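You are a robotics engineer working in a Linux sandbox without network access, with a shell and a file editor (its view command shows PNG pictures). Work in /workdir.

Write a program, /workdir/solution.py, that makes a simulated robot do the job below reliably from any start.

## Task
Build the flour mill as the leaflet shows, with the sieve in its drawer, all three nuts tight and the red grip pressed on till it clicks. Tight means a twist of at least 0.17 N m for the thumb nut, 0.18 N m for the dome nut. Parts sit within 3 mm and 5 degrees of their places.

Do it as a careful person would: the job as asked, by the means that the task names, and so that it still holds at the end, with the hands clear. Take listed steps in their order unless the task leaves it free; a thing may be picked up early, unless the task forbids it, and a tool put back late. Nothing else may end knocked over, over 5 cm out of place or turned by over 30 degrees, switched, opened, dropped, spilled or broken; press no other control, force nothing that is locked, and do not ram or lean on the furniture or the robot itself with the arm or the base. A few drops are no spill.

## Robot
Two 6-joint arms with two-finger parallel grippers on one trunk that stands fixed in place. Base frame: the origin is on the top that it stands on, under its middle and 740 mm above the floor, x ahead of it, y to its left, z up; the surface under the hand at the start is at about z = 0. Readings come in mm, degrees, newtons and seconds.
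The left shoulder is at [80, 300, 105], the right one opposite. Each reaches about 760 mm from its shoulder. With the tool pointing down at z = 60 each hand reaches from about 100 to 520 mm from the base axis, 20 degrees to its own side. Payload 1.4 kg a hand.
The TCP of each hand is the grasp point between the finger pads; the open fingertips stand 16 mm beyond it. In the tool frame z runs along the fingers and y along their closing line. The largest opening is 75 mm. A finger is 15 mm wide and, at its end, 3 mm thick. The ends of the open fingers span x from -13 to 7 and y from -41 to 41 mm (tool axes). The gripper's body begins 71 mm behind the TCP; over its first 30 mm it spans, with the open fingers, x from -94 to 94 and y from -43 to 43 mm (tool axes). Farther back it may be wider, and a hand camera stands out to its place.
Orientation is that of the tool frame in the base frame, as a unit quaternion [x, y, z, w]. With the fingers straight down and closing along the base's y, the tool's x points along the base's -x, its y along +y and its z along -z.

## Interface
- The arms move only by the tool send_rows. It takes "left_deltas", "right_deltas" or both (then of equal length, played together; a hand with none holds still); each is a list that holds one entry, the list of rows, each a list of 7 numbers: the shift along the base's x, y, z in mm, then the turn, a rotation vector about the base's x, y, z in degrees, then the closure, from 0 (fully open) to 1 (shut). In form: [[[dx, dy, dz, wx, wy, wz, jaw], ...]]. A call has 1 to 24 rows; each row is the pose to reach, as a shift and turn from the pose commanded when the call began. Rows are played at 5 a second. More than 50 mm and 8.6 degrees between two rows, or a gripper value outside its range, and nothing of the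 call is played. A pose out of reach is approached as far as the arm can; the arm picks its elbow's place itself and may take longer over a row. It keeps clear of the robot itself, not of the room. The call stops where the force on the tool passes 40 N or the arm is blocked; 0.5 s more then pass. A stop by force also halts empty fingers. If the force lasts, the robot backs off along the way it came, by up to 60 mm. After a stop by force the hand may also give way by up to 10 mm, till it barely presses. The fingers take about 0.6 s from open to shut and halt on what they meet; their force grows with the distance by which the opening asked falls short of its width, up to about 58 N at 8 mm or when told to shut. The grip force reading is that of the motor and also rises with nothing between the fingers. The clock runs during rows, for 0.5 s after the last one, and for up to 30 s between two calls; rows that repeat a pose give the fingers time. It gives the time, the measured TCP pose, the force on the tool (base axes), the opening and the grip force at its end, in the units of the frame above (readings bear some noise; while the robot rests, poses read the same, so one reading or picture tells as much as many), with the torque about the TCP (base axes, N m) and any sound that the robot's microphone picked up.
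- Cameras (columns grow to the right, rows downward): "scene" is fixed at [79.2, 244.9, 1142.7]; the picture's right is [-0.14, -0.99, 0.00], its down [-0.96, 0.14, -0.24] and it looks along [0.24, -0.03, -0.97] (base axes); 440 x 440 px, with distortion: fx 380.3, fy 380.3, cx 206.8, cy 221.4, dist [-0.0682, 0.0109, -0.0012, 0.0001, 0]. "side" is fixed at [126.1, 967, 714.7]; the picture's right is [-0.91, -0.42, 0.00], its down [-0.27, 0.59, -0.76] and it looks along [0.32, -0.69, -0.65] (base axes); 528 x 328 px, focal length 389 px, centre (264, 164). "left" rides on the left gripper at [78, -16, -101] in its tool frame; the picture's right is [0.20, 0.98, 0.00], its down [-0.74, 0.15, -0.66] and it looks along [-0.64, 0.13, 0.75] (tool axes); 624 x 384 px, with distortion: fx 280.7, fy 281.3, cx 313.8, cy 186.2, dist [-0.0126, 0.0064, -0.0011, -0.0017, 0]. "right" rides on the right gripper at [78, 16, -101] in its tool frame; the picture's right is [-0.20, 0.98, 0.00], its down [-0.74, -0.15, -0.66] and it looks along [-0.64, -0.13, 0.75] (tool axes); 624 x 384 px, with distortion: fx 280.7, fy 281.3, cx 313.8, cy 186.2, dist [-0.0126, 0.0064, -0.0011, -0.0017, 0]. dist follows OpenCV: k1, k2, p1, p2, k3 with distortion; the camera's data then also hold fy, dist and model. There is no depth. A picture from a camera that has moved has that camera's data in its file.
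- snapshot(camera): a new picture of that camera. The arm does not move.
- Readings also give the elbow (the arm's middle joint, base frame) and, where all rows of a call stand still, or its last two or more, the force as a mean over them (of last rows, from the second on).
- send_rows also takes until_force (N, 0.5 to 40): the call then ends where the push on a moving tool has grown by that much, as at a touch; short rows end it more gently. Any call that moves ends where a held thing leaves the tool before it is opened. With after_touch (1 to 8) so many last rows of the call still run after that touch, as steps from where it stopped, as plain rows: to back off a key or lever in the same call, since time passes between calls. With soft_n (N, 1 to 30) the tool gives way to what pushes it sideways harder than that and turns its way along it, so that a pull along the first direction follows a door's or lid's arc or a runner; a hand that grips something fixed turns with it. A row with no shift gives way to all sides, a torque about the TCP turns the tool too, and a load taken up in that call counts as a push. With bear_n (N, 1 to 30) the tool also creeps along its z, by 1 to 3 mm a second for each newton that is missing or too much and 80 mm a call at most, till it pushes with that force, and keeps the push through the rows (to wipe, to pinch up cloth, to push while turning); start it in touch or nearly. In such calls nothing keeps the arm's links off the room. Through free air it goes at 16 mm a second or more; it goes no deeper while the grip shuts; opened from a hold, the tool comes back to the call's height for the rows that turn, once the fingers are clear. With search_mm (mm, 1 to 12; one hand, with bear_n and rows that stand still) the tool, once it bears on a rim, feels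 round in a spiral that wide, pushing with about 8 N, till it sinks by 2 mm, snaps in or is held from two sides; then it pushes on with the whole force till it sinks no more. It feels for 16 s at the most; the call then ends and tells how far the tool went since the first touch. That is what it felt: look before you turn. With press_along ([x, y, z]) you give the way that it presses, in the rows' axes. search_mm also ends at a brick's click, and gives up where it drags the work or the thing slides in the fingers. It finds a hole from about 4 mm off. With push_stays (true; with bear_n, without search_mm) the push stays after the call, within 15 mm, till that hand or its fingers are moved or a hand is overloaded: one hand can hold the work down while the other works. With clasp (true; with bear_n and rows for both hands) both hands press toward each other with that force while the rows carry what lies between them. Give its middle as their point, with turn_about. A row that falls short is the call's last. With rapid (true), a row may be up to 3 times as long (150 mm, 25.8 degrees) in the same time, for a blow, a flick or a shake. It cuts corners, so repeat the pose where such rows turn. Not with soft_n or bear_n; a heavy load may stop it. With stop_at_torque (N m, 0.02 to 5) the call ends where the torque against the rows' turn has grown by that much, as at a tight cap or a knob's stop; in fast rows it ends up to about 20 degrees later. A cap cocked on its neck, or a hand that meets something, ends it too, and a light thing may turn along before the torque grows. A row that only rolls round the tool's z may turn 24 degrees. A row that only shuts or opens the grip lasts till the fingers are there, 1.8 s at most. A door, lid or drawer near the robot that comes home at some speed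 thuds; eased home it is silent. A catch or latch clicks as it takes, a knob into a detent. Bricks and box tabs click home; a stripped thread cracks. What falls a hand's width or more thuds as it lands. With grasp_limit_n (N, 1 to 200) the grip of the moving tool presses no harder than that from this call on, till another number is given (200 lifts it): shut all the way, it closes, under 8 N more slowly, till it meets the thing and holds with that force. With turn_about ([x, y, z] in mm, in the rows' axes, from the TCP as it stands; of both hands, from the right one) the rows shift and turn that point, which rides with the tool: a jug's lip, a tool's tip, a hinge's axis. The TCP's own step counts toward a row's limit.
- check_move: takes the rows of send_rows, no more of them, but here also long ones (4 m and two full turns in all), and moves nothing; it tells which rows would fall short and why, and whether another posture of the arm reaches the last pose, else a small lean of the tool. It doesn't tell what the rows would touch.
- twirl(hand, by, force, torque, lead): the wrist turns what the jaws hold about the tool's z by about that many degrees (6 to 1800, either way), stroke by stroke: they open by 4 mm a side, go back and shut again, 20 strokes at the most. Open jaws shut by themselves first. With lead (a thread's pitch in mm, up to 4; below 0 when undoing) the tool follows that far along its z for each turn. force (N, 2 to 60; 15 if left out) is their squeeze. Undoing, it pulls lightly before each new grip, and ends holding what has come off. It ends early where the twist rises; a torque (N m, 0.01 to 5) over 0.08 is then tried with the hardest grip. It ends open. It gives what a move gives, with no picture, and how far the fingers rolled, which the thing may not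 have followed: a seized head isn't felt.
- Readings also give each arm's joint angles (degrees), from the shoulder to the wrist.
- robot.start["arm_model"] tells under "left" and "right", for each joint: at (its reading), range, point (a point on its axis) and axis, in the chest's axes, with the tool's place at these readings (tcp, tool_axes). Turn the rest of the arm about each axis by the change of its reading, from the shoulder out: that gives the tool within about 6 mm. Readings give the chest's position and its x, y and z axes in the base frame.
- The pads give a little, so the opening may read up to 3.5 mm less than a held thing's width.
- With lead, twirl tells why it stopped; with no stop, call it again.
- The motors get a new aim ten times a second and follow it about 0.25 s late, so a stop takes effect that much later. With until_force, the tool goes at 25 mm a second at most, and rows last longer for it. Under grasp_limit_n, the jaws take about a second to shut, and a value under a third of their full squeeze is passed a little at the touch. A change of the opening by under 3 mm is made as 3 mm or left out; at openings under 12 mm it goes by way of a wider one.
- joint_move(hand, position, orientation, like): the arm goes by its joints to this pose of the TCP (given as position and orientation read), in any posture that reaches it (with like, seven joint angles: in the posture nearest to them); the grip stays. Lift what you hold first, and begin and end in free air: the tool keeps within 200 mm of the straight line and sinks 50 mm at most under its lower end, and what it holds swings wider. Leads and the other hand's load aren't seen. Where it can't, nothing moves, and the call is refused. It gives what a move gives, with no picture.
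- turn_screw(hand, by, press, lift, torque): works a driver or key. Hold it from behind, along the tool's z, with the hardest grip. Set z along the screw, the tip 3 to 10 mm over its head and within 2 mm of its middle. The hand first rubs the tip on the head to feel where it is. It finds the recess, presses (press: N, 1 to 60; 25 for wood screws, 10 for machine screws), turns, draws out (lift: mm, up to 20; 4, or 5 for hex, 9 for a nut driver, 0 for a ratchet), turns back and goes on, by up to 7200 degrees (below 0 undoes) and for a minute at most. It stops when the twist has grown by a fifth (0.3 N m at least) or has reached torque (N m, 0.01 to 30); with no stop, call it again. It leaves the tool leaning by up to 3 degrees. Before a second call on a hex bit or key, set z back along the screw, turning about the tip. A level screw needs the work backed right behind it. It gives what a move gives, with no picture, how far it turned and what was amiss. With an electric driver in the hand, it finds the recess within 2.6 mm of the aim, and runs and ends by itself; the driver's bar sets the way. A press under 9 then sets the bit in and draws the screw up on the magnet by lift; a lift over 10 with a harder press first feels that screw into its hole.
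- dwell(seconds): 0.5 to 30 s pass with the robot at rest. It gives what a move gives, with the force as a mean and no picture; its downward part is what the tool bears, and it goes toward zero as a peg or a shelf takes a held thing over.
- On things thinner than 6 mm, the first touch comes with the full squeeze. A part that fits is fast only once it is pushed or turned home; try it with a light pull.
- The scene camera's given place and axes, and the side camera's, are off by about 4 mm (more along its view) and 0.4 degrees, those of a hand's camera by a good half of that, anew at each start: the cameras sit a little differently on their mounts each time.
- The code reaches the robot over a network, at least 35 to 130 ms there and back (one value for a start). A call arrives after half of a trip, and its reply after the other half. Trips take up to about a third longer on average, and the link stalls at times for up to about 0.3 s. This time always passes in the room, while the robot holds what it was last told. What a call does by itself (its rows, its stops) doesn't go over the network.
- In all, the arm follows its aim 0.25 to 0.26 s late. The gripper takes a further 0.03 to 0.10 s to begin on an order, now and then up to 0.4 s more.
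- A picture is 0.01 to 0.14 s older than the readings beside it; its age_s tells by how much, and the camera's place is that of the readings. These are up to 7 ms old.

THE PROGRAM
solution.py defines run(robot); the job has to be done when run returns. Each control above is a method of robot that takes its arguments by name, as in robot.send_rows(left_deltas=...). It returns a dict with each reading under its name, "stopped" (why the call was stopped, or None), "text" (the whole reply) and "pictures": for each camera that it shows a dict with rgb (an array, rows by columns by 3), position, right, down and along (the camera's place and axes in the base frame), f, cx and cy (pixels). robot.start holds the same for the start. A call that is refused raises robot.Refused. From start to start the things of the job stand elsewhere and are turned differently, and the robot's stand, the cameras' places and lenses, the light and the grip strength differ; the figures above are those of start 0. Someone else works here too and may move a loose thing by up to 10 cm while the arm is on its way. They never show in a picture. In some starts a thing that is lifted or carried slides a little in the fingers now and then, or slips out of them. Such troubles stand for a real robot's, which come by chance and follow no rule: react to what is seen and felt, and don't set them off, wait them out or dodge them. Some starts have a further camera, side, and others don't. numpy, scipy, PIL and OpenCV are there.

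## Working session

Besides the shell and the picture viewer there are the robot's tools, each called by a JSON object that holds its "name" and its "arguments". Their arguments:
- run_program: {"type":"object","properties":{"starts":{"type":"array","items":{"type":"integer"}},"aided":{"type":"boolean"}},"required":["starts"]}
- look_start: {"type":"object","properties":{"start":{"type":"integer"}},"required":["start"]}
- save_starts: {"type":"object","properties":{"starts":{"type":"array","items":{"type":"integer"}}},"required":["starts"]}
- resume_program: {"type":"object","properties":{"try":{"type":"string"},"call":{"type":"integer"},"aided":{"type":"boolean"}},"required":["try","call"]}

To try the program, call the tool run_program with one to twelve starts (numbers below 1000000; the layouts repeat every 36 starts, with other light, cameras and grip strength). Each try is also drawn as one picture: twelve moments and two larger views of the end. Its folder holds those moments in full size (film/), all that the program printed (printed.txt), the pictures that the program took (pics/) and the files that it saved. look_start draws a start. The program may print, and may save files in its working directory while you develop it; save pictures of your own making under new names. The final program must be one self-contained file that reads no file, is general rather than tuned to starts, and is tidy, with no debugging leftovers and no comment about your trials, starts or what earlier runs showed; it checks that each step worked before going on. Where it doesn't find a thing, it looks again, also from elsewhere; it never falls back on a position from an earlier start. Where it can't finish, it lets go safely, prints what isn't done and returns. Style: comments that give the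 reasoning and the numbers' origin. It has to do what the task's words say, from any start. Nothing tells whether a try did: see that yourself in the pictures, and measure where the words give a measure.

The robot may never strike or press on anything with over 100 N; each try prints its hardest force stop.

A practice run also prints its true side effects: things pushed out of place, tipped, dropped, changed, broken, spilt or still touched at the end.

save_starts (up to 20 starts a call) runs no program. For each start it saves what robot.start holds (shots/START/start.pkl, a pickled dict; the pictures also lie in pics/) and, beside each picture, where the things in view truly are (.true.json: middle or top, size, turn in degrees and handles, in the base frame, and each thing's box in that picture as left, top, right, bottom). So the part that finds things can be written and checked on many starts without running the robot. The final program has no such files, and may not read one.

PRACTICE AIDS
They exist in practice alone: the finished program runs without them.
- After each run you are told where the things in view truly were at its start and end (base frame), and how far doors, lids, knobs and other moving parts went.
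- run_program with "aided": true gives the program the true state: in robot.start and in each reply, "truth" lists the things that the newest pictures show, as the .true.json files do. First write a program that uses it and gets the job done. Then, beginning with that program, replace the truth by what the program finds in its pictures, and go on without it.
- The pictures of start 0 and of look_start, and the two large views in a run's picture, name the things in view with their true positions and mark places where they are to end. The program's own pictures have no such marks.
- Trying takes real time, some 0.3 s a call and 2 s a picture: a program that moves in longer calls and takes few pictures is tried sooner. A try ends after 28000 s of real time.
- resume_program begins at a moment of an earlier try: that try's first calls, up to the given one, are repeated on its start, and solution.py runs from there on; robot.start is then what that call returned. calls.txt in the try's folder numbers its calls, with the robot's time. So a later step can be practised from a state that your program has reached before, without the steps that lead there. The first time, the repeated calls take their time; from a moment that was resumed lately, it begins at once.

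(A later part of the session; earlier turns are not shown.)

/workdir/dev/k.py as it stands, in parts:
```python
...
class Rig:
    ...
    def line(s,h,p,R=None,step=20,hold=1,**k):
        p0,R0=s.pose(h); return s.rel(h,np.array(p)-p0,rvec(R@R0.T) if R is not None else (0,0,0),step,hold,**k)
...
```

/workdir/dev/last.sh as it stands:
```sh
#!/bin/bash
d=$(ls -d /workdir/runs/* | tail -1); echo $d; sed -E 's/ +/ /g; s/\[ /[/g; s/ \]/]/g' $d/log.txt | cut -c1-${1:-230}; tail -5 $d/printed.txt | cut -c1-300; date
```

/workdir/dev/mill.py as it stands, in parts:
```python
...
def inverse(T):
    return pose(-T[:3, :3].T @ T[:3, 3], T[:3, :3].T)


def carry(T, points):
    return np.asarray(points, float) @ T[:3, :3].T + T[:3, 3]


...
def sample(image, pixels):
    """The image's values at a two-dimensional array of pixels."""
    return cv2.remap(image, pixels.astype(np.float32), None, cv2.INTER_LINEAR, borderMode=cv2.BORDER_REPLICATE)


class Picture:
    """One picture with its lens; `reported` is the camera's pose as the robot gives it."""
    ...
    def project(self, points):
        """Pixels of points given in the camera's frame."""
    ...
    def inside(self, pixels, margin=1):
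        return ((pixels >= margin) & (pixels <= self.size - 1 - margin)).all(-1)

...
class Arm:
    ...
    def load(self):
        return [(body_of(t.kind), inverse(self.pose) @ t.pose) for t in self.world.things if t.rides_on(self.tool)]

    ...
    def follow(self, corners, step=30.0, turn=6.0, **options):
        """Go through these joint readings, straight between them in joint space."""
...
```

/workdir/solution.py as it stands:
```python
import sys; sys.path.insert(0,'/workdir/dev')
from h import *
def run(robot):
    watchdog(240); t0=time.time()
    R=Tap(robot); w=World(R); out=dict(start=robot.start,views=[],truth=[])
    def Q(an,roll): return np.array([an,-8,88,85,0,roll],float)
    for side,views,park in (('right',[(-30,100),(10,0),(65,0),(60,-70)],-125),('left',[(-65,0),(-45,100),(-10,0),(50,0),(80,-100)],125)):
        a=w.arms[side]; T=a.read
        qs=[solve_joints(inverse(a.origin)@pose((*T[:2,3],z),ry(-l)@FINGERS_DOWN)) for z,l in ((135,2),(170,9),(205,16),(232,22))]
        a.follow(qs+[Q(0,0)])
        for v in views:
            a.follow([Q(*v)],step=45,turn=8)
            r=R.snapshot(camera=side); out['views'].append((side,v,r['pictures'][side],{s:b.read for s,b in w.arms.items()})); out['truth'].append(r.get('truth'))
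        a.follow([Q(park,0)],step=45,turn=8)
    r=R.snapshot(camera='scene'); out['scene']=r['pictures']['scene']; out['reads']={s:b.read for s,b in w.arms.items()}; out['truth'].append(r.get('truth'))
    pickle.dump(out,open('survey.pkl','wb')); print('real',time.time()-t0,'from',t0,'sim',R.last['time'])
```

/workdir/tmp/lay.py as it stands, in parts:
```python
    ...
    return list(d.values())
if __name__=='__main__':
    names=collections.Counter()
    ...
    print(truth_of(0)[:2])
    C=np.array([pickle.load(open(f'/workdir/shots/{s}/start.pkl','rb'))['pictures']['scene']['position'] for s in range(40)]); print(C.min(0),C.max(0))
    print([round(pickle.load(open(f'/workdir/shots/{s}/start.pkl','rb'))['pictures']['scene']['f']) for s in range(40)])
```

{"name": "run_program", "arguments": {"starts": [0,5,18,32], "aided": true}}

```text
start 0: the program ran to its end; ended at 48 s after 23 calls; force stops 0; side effects: none; picture: runs/041_start0/film.png
truly, at the start (base frame, mm): mill case middle [398.0, 226.0, 85.0], turned -91.0 degrees; flour drawer middle [185.0, 432.0, 24.0], turned 13.0 degrees; flour sieve middle [353.0, 386.0, 10.0], turned 175.0 degrees; mill shaft middle [480.0, 94.0, 72.0], turned -89.0 degrees; grinding cone middle [227.0, 244.0, 13.0], turned 120.0 degrees; grinding ring middle [264.0, 83.0, 14.0], turned 20.0 degrees; mill hopper middle [476.0, -16.0, 23.0], turned -91.0 degrees; pillar middle [368.0, 91.0, 41.0], turned -89.0 degrees; pillar middle [424.0, 93.0, 41.0], turned -89.0 degrees; bridge bar middle [390.0, 584.0, 5.0], turned 3.0 degrees; bearing bush middle [154.0, 114.0, 9.0], turned 124.0 degrees; copper spacer middle [450.0, -101.0, 5.0], turned -49.0 degrees; crank middle [607.0, 546.0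, 12.0], turned 104.0 degrees; thumb nut middle [309.0, 2.0, 6.0], turned -82.0 degrees; thumb nut middle [372.0, -57.0, 6.0], turned -23.0 degrees; dome nut middle [208.0, -104.0, 12.0], turned -16.0 degrees
truly, at the end (base frame, mm): mill case middle [398.0, 226.0, 85.0], turned -91.0 degrees; flour drawer middle [185.0, 432.0, 24.0], turned 13.0 degrees; flour sieve middle [353.0, 386.0, 10.0], turned 175.0 degrees; mill shaft middle [480.0, 94.0, 72.0], turned -89.0 degrees; grinding cone middle [227.0, 244.0, 13.0], turned 120.0 degrees; grinding ring middle [264.0, 83.0, 14.0], turned 20.0 degrees; mill hopper middle [476.0, -16.0, 23.0], turned -91.0 degrees; pillar middle [368.0, 91.0, 41.0], turned -89.0 degrees; pillar middle [424.0, 93.0, 41.0], turned -89.0 degrees; bridge bar middle [390.0, 584.0, 5.0], turned 3.0 degrees; bearing bush middle [154.0, 114.0, 9.0], turned 124.0 degrees; copper spacer middle [450.0, -101.0, 5.0], turned -49.0 degrees; crank middle [607.0, 546.0, 12.0], turned 104.0 degrees; thumb nut middle [309.0, 2.0, 6.0], turned -82.0 degrees; thumb nut middle [372.0, -57.0, 6.0], turned -23.0 degrees; dome nut middle [208.0, -104.0, 12.0], turned -16.0 degrees
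real 20.14087462425232 from 1798367431.3368287 sim 47.8

start 5: the program ran to its end; ended at 47 s after 23 calls; force stops 0; side effects: none; picture: runs/041_start5/film.png
truly, at the start (base frame, mm): mill case middle [261.0, 333.0, 85.0], turned 103.0 degrees; flour drawer middle [312.0, 517.0, 24.0], turned -179.0 degrees; flour sieve middle [448.0, 363.0, 10.0], turned 5.0 degrees; mill shaft middle [479.0, 200.0, 72.0], turned -85.0 degrees; grinding cone middle [76.0, 139.0, 13.0], turned -93.0 degrees; grinding ring middle [376.0, 92.0, 14.0], turned -102.0 degrees; mill hopper middle [528.0, 42.0, 23.0], turned -148.0 degrees; pillar middle [368.0, 189.0, 41.0], turned -85.0 degrees; pillar middle [423.0, 194.0, 41.0], turned -85.0 degrees; bridge bar middle [133.0, 558.0, 5.0], turned 39.0 degrees; bearing bush middle [137.0, 91.0, 9.0], turned 66.0 degrees; copper spacer middle [299.0, 43.0, 5.0], turned -170.0 degrees; crank middle [516.0, 651.0, 12.0], turned -125.0 degrees; thumb nut middle [226.0, 180.0, 6.0], turned -63.0 degrees; thumb nut middle [423.0, -5.0, 6.0], turned 98.0 degrees; dome nut middle [441.0, 273.0, 12.0], turned -179.0 degrees
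truly, at the end (base frame, mm): mill case middle [261.0, 333.0, 85.0], turned 103.0 degrees; flour drawer middle [312.0, 517.0, 24.0], turned -179.0 degrees; flour sieve middle [448.0, 363.0, 10.0], turned 5.0 degrees; mill shaft middle [479.0, 200.0, 72.0], turned -85.0 degrees; grinding cone middle [76.0, 139.0, 13.0], turned -93.0 degrees; grinding ring middle [376.0, 92.0, 14.0], turned -102.0 degrees; mill hopper middle [528.0, 42.0, 23.0], turned -148.0 degrees; pillar middle [368.0, 189.0, 41.0], turned -85.0 degrees; pillar middle [423.0, 194.0, 41.0], turned -85.0 degrees; bridge bar middle [133.0, 558.0, 5.0], turned 39.0 degrees; bearing bush middle [137.0, 91.0, 9.0], turned 66.0 degrees; copper spacer middle [299.0, 43.0, 5.0], turned -170.0 degrees; crank middle [516.0, 651.0, 12.0], turned -125.0 degrees; thumb nut middle [226.0, 180.0, 6.0], turned -63.0 degrees; thumb nut middle [423.0, -5.0, 6.0], turned 98.0 degrees; dome nut middle [441.0, 273.0, 12.0], turned -179.0 degrees
real 19.32919716835022 from 1798367431.2635734 sim 46.5

start 18: the program ran to its end; ended at 46 s after 23 calls; force stops 0; side effects: none; picture: runs/041_start18/film.png
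truly, at the start (base frame, mm): mill case middle [154.0, 128.0, 85.0], turned 119.0 degrees; flour drawer middle [204.0, 339.0, 24.0], turned -96.0 degrees; flour sieve middle [359.0, 356.0, 10.0], turned -20.0 degrees; mill shaft middle [423.0, -6.0, 72.0], turned -83.0 degrees; grinding cone middle [416.0, 238.0, 13.0], turned -53.0 degrees; grinding ring middle [430.0, 96.0, 14.0], turned -91.0 degrees; mill hopper middle [551.0, -145.0, 23.0], turned -64.0 degrees; pillar middle [311.0, -19.0, 41.0], turned -83.0 degrees; pillar middle [367.0, -12.0, 41.0], turned -83.0 degrees; bridge bar middle [269.0, 475.0, 5.0], turned -4.0 degrees; bearing bush middle [258.0, -128.0, 9.0], turned 23.0 degrees; copper spacer middle [112.0, -154.0, 5.0], turned 150.0 degrees; crank middle [531.0, 458.0, 12.0], turned -160.0 degrees; thumb nut middle [242.0, -37.0, 6.0], turned 124.0 degrees; thumb nut middle [181.0, -65.0, 6.0], turned 65.0 degrees; dome nut middle [396.0, 165.0, 12.0], turned 92.0 degrees
truly, at the end (base frame, mm): mill case middle [154.0, 128.0, 85.0], turned 119.0 degrees; flour drawer middle [204.0, 339.0, 24.0], turned -96.0 degrees; flour sieve middle [359.0, 356.0, 10.0], turned -20.0 degrees; mill shaft middle [423.0, -6.0, 72.0], turned -83.0 degrees; grinding cone middle [416.0, 238.0, 13.0], turned -53.0 degrees; grinding ring middle [430.0, 96.0, 14.0], turned -91.0 degrees; mill hopper middle [551.0, -145.0, 23.0], turned -64.0 degrees; pillar middle [311.0, -19.0, 41.0], turned -83.0 degrees; pillar middle [367.0, -12.0, 41.0], turned -83.0 degrees; bridge bar middle [269.0, 475.0, 5.0], turned -4.0 degrees; bearing bush middle [258.0, -128.0, 9.0], turned 23.0 degrees; copper spacer middle [112.0, -154.0, 5.0], turned 150.0 degrees;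 crank middle [531.0, 458.0, 12.0], turned -160.0 degrees; thumb nut middle [242.0, -37.0, 6.0], turned 124.0 degrees; thumb nut middle [181.0, -65.0, 6.0], turned 65.0 degrees; dome nut middle [396.0, 165.0, 12.0], turned 92.0 degrees
real 20.238625526428223 from 1798367430.952404 sim 46.4

start 32: the program ran to its end; ended at 47 s after 23 calls; force stops 0; side effects: none; picture: runs/041_start32/film.png
truly, at the start (base frame, mm): mill case middle [434.0, 469.0, 85.0], turned 2.0 degrees; flour drawer middle [147.0, 531.0, 24.0], turned 70.0 degrees; flour sieve middle [424.0, 638.0, 10.0], turned -79.0 degrees; mill shaft middle [458.0, 271.0, 72.0], turned -84.0 degrees; grinding cone middle [150.0, 313.0, 13.0], turned 163.0 degrees; grinding ring middle [266.0, 391.0, 14.0], turned -149.0 degrees; mill hopper middle [428.0, 133.0, 23.0], turned 27.0 degrees; pillar middle [347.0, 259.0, 41.0], turned -84.0 degrees; pillar middle [403.0, 265.0, 41.0], turned -84.0 degrees; bridge bar middle [177.0, 688.0, 5.0], turned 163.0 degrees; bearing bush middle [174.0, 250.0, 9.0], turned -135.0 degrees; copper spacer middle [177.0, 105.0, 5.0], turned 7.0 degrees; crank middle [311.0, 604.0, 12.0], turned -93.0 degrees; thumb nut middle [206.0, 318.0, 6.0], turned 66.0 degrees; thumb nut middle [129.0, 417.0, 6.0], turned -149.0 degrees; dome nut middle [262.0, 300.0, 12.0], turned 40.0 degrees
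truly, at the end (base frame, mm): mill case middle [434.0, 469.0, 85.0], turned 2.0 degrees; flour drawer middle [147.0, 531.0, 24.0], turned 70.0 degrees; flour sieve middle [424.0, 638.0, 10.0], turned -79.0 degrees; mill shaft middle [458.0, 271.0, 72.0], turned -84.0 degrees; grinding cone middle [150.0, 313.0, 13.0], turned 163.0 degrees; grinding ring middle [266.0, 391.0, 14.0], turned -149.0 degrees; mill hopper middle [428.0, 133.0, 23.0], turned 27.0 degrees; pillar middle [347.0, 259.0, 41.0], turned -84.0 degrees; pillar middle [403.0, 265.0, 41.0], turned -84.0 degrees; bridge bar middle [177.0, 688.0, 5.0], turned 163.0 degrees; bearing bush middle [174.0, 250.0, 9.0], turned -135.0 degrees; copper spacer middle [177.0, 105.0, 5.0], turned 7.0 degrees; crank middle [311.0, 604.0, 12.0], turned -93.0 degrees; thumb nut middle [206.0, 318.0, 6.0], turned 66.0 degrees; thumb nut middle [129.0, 417.0, 6.0], turned -149.0 degrees; dome nut middle [262.0, 300.0, 12.0], turned 40.0 degrees
real 20.271713972091675 from 1798367430.9625897 sim 46.6
```

```bash
cd /workdir; for d in $(ls -d runs/* | tail -4); do echo $d; tail -3 $d/printed.txt; done; dev/last.sh 200
```

```text
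runs/041_start0
real 20.14087462425232 from 1798367431.3368287 sim 47.8
runs/041_start18
real 20.238625526428223 from 1798367430.952404 sim 46.4
runs/041_start32
real 20.271713972091675 from 1798367430.9625897 sim 46.6
runs/041_start5
real 19.32919716835022 from 1798367431.2635734 sim 46.5
/workdir/runs/041_start5
1 t=3.5 r0.9 r 14 d [-103. -3.4 110.3 -0.2 -16.4 -0.] j0.00 got [-101.2 -3.1 110.7] [-0.1 -16.7 0.1] z 225.0 w 75.1 0.0 F [1.4 -0.1 1.5] M [-0.02, -0.02, -0.02] 
2 t=6.6 r0.8 r 13 d [-9.8 -179.4 13.4 -23.4 6.3 67.1] j0.00 got [-11.5 -179.9 12.2] [-23.7 6.7 67.] z 237.2 w 75.1 0.1 F [0.1 0.6 -1.4] M [-0.02, 0.02, 0.0] 
4 t=9.7 r0.8 r 12 d [6.2 220. -13.4 23.5 -4.1 -57.2] j0.00 got [5.8 219.7 -11.6] [23.6 -4.4 -57.3] z 225.6 w 75.1 0.0 F [-0.2 0.2 -0.2] M [-0.06, -0.01, -0.02] 
6 t=12.6 r0.9 r 11 d [-131.4 171.3 0. 0. -0. 55.] j0.00 got [-129.9 170.7 0.2] [-0. -0. 54.7] z 225.8 w 75.1 0.1 F [-0.7 -0.6 -0.5] M [0.01, 0.01, -0.02] 
8 t=15.9 r0.9 r 13 d [-3.7 35.5 7.5 8.4 16.2 -72.6] j0.00 got [-4.9 36.6 6.2] [8.3 16.3 -72.] z 232.0 w 75.1 0.0 F [0.1 0.4 1.] M [-0.03, 0.0, 0.03] 
10 t=21.2 r1.3 r 23 d [-229.2 -438.9 -7.5 -17.2 11. -115.8] j0.00 got [-227.1 -438.9 -6.2] [-17.7 10.5 -116.] z 225.8 w 75.1 0.0 F [-0.2 -1.1 1.8] M [0.0, -0.01, -0.05] 
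11 t=24.6 r1.0 l 14 d [-104.3 3.5 102.1 0.2 -16.3 0.] j0.00 got [-102.5 2.3 101.6] [0.2 -16.3 0.1] z 224.1 w 75.1 0.0 F [0.9 -0.4 0.3] M [0.0, 0.01, 0.02] 
12 t=27.6 r0.8 l 12 d [-135. -211.9 0. -0. 0. -65.] j0.00 got [-137.1 -211.4 -0.4] [0.1 0.2 -65.] z 223.7 w 75.1 0.0 F [0.1 0. 0.4] M [-0.01, -0.03, 0.0] 
14 t=32.1 r1.2 l 19 d [71.1 -19.3 13.4 -15.7 22.5 116.2] j0.00 got [69.7 -18.3 13.9] [-15.6 22.3 115.5] z 237.6 w 75.1 0.1 F [-0.7 1.2 -0.9] M [0.01, 0.01, -0.01] 
16 t=35.2 r0.8 l 12 d [60.3 190.6 -13.4 21.3 -11.1 -62.2] j0.00 got [61.3 190.5 -13.5] [21.3 -10.9 -61.6] z 224.1 w 75.1 0.0 F [0.2 -0.1 -0.5] M [-0.01, 0.03, 0.01] 
18 t=38.1 r0.7 l 11 d [-80. 219.7 0. -0. 0. 60.] j0.00 got [-78. 219.8 1.2] [-0.2 -0.4 59.8] z 225.3 w 75.1 0.0 F [0.1 -0.3 -0.1] M [-0.01, -0.05, 0.02] 
20 t=41.4 r0.8 l 13 d [-143.7 107.8 13.4 10.3 22. -67.1] j0.00 got [-144.4 108.5 13.1] [10.4 22. -66.6] z 238.4 w 75.1 0.0 F [1.5 -1.5 -2.5] M [0.06, -0.01, 0.06] 
22 t=46.5 r1.2 l 22 d [-140.7 -95.4 -13.4 6.5 -29.3 140.6] j0.00 got [-142.3 -93.5 -12.6] [6.7 -29.6 139.8] z 225.8 w 75.1 0.2 F [0.2 0.1 0.2] M [0.04, 0.04, -0.02] 
real 19.32919716835022 from 1798367431.2635734 sim 46.5
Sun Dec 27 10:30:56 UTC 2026
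```

```bash
cd /workdir; export PYTHONPATH=$PYTHONPATH:/workdir/tmp:/workdir/dev:/workdir/src OMP_NUM_THREADS=1; python - <<'E'
import pickle,cv2,numpy as np
d=pickle.load(open('runs/041_start32/survey.pkl','rb'))
print([sorted({t['name'] for t in (T or [])}) for T in d['truth']][-2:])
ims=[v[2]['rgb'][::-1,::-1,::-1] for v in d['views']]
sc=cv2.resize(d['scene']['rgb'][:,:,::-1],(384,384))
im=np.vstack([np.hstack(ims[i:i+3]) for i in (0,3,6)]); im=np.hstack([im,np.vstack([sc,sc*0,sc*0])])
cv2.imwrite('tmp/m.png',cv2.resize(im,None,fx=0.8,fy=0.8,interpolation=cv2.INTER_AREA))
E
```

```text
[['bearing bush', 'bridge bar', 'copper spacer', 'crank', 'dome nut', 'flour drawer', 'flour sieve', 'grinding cone', 'grinding ring', 'mill case', 'mill hopper', 'mill shaft', 'pillar', 'thumb nut'], ['bearing bush', 'bridge bar', 'copper spacer', 'crank', 'dome nut', 'flour drawer', 'flour sieve', 'grinding cone', 'grinding ring', 'mill case', 'mill hopper', 'mill shaft', 'pillar', 'thumb nut']]
```

View /workdir/tmp/m.png

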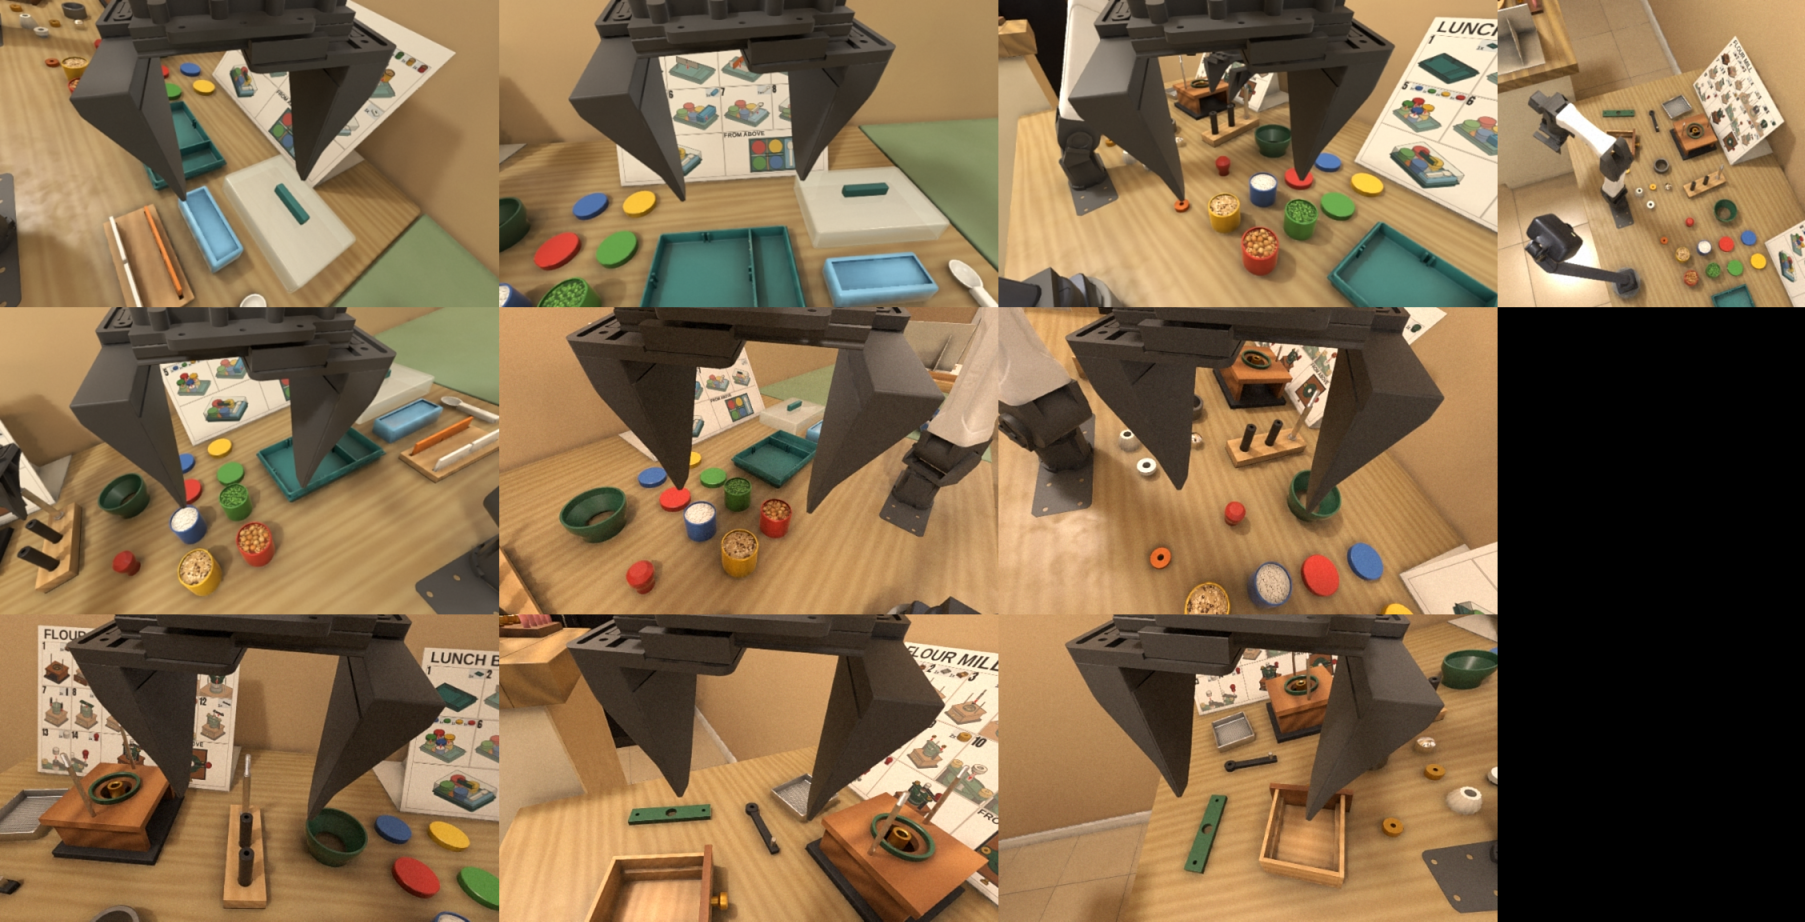

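```bash
cd /workdir; export PYTHONPATH=$PYTHONPATH:/workdir/tmp:/workdir/dev:/workdir/src OMP_NUM_THREADS=1; cat > tmp/orth.py <<'E'
from h import *
def orth(data,z,step=4,xr=(-400,800),yr=(-700,1100)):
    p=Picture(data); X,Y=np.meshgrid(np.arange(xr[1],xr[0],-step),np.arange(yr[1],yr[0],-step),indexing='ij')
    c=carry(inverse(p.reported),np.stack([X,Y,0*X+z],-1)); u=p.project(c); im=sample(p.rgb,u)[:,:,::-1].copy(); im[~(p.inside(u)&(c[...,2]>0))]=0
    for y in range(-600,1101,200): cv2.line(im,((yr[1]-y)//step,0),((yr[1]-y)//step,8),(255,255,255)); 
    cv2.line(im,((yr[1]-300)//step,0),((yr[1]-300)//step,999),(255,255,0)); cv2.line(im,(0,xr[1]//step),(999,xr[1]//step),(255,255,0))
    return im
if __name__=='__main__':
    ims=[]
    for s in (2,4,5,10,11,15,18,29,30,32,33,34,36,38,21,25):
        im=orth(pickle.load(open(f'/workdir/shots/{s}/start.pkl','rb'))['pictures']['scene'],0); cv2.putText(im,str(s),(400,290),0,0.7,(255,255,255),2); ims.append(im)
    cv2.imwrite('tmp/m.png',np.vstack([np.hstack(ims[i:i+4]) for i in range(0,16,4)]))
E
python tmp/orth.py
```

```text
(no output)
```

View /workdir/tmp/m.png

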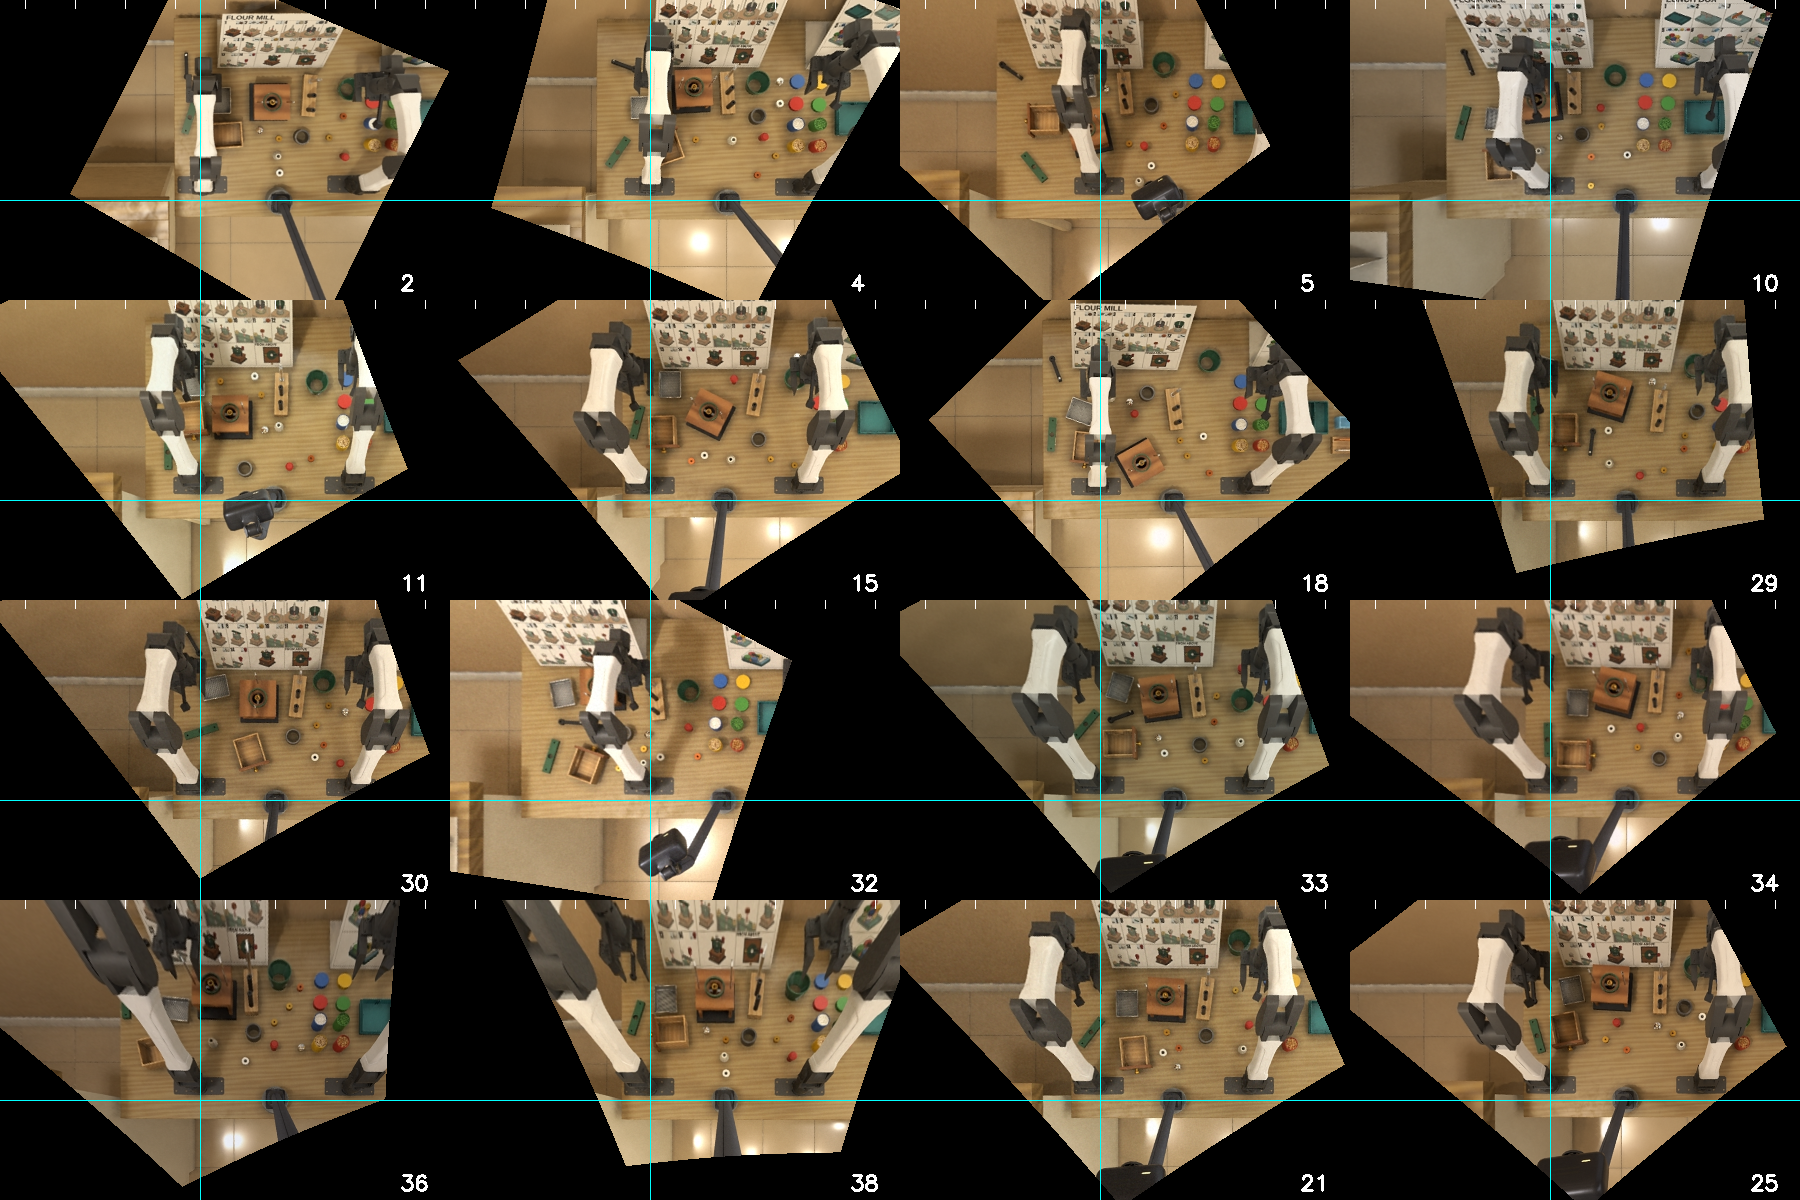

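```bash
cd /workdir
python - <<'E'
s=open('solution.py').read()
s=s.replace("(('right',[(-30,100),(10,0),(65,0),(60,-70)],-125),('left',[(-65,0),(-45,100),(-10,0),(50,0),(80,-100)],125))","(('right',[(65,0),(55,-70),(0,20),(-60,100)],-125),('left',[(-65,0),(-45,100),(-10,0),(50,0),(70,-100)],125))")
s=s.replace("        a.follow([Q(park,0)],step=45,turn=8)\n","")
open('solution.py','w').write(s)
E
cp solution.py dev/gather.py
```

```text
(no output)
```

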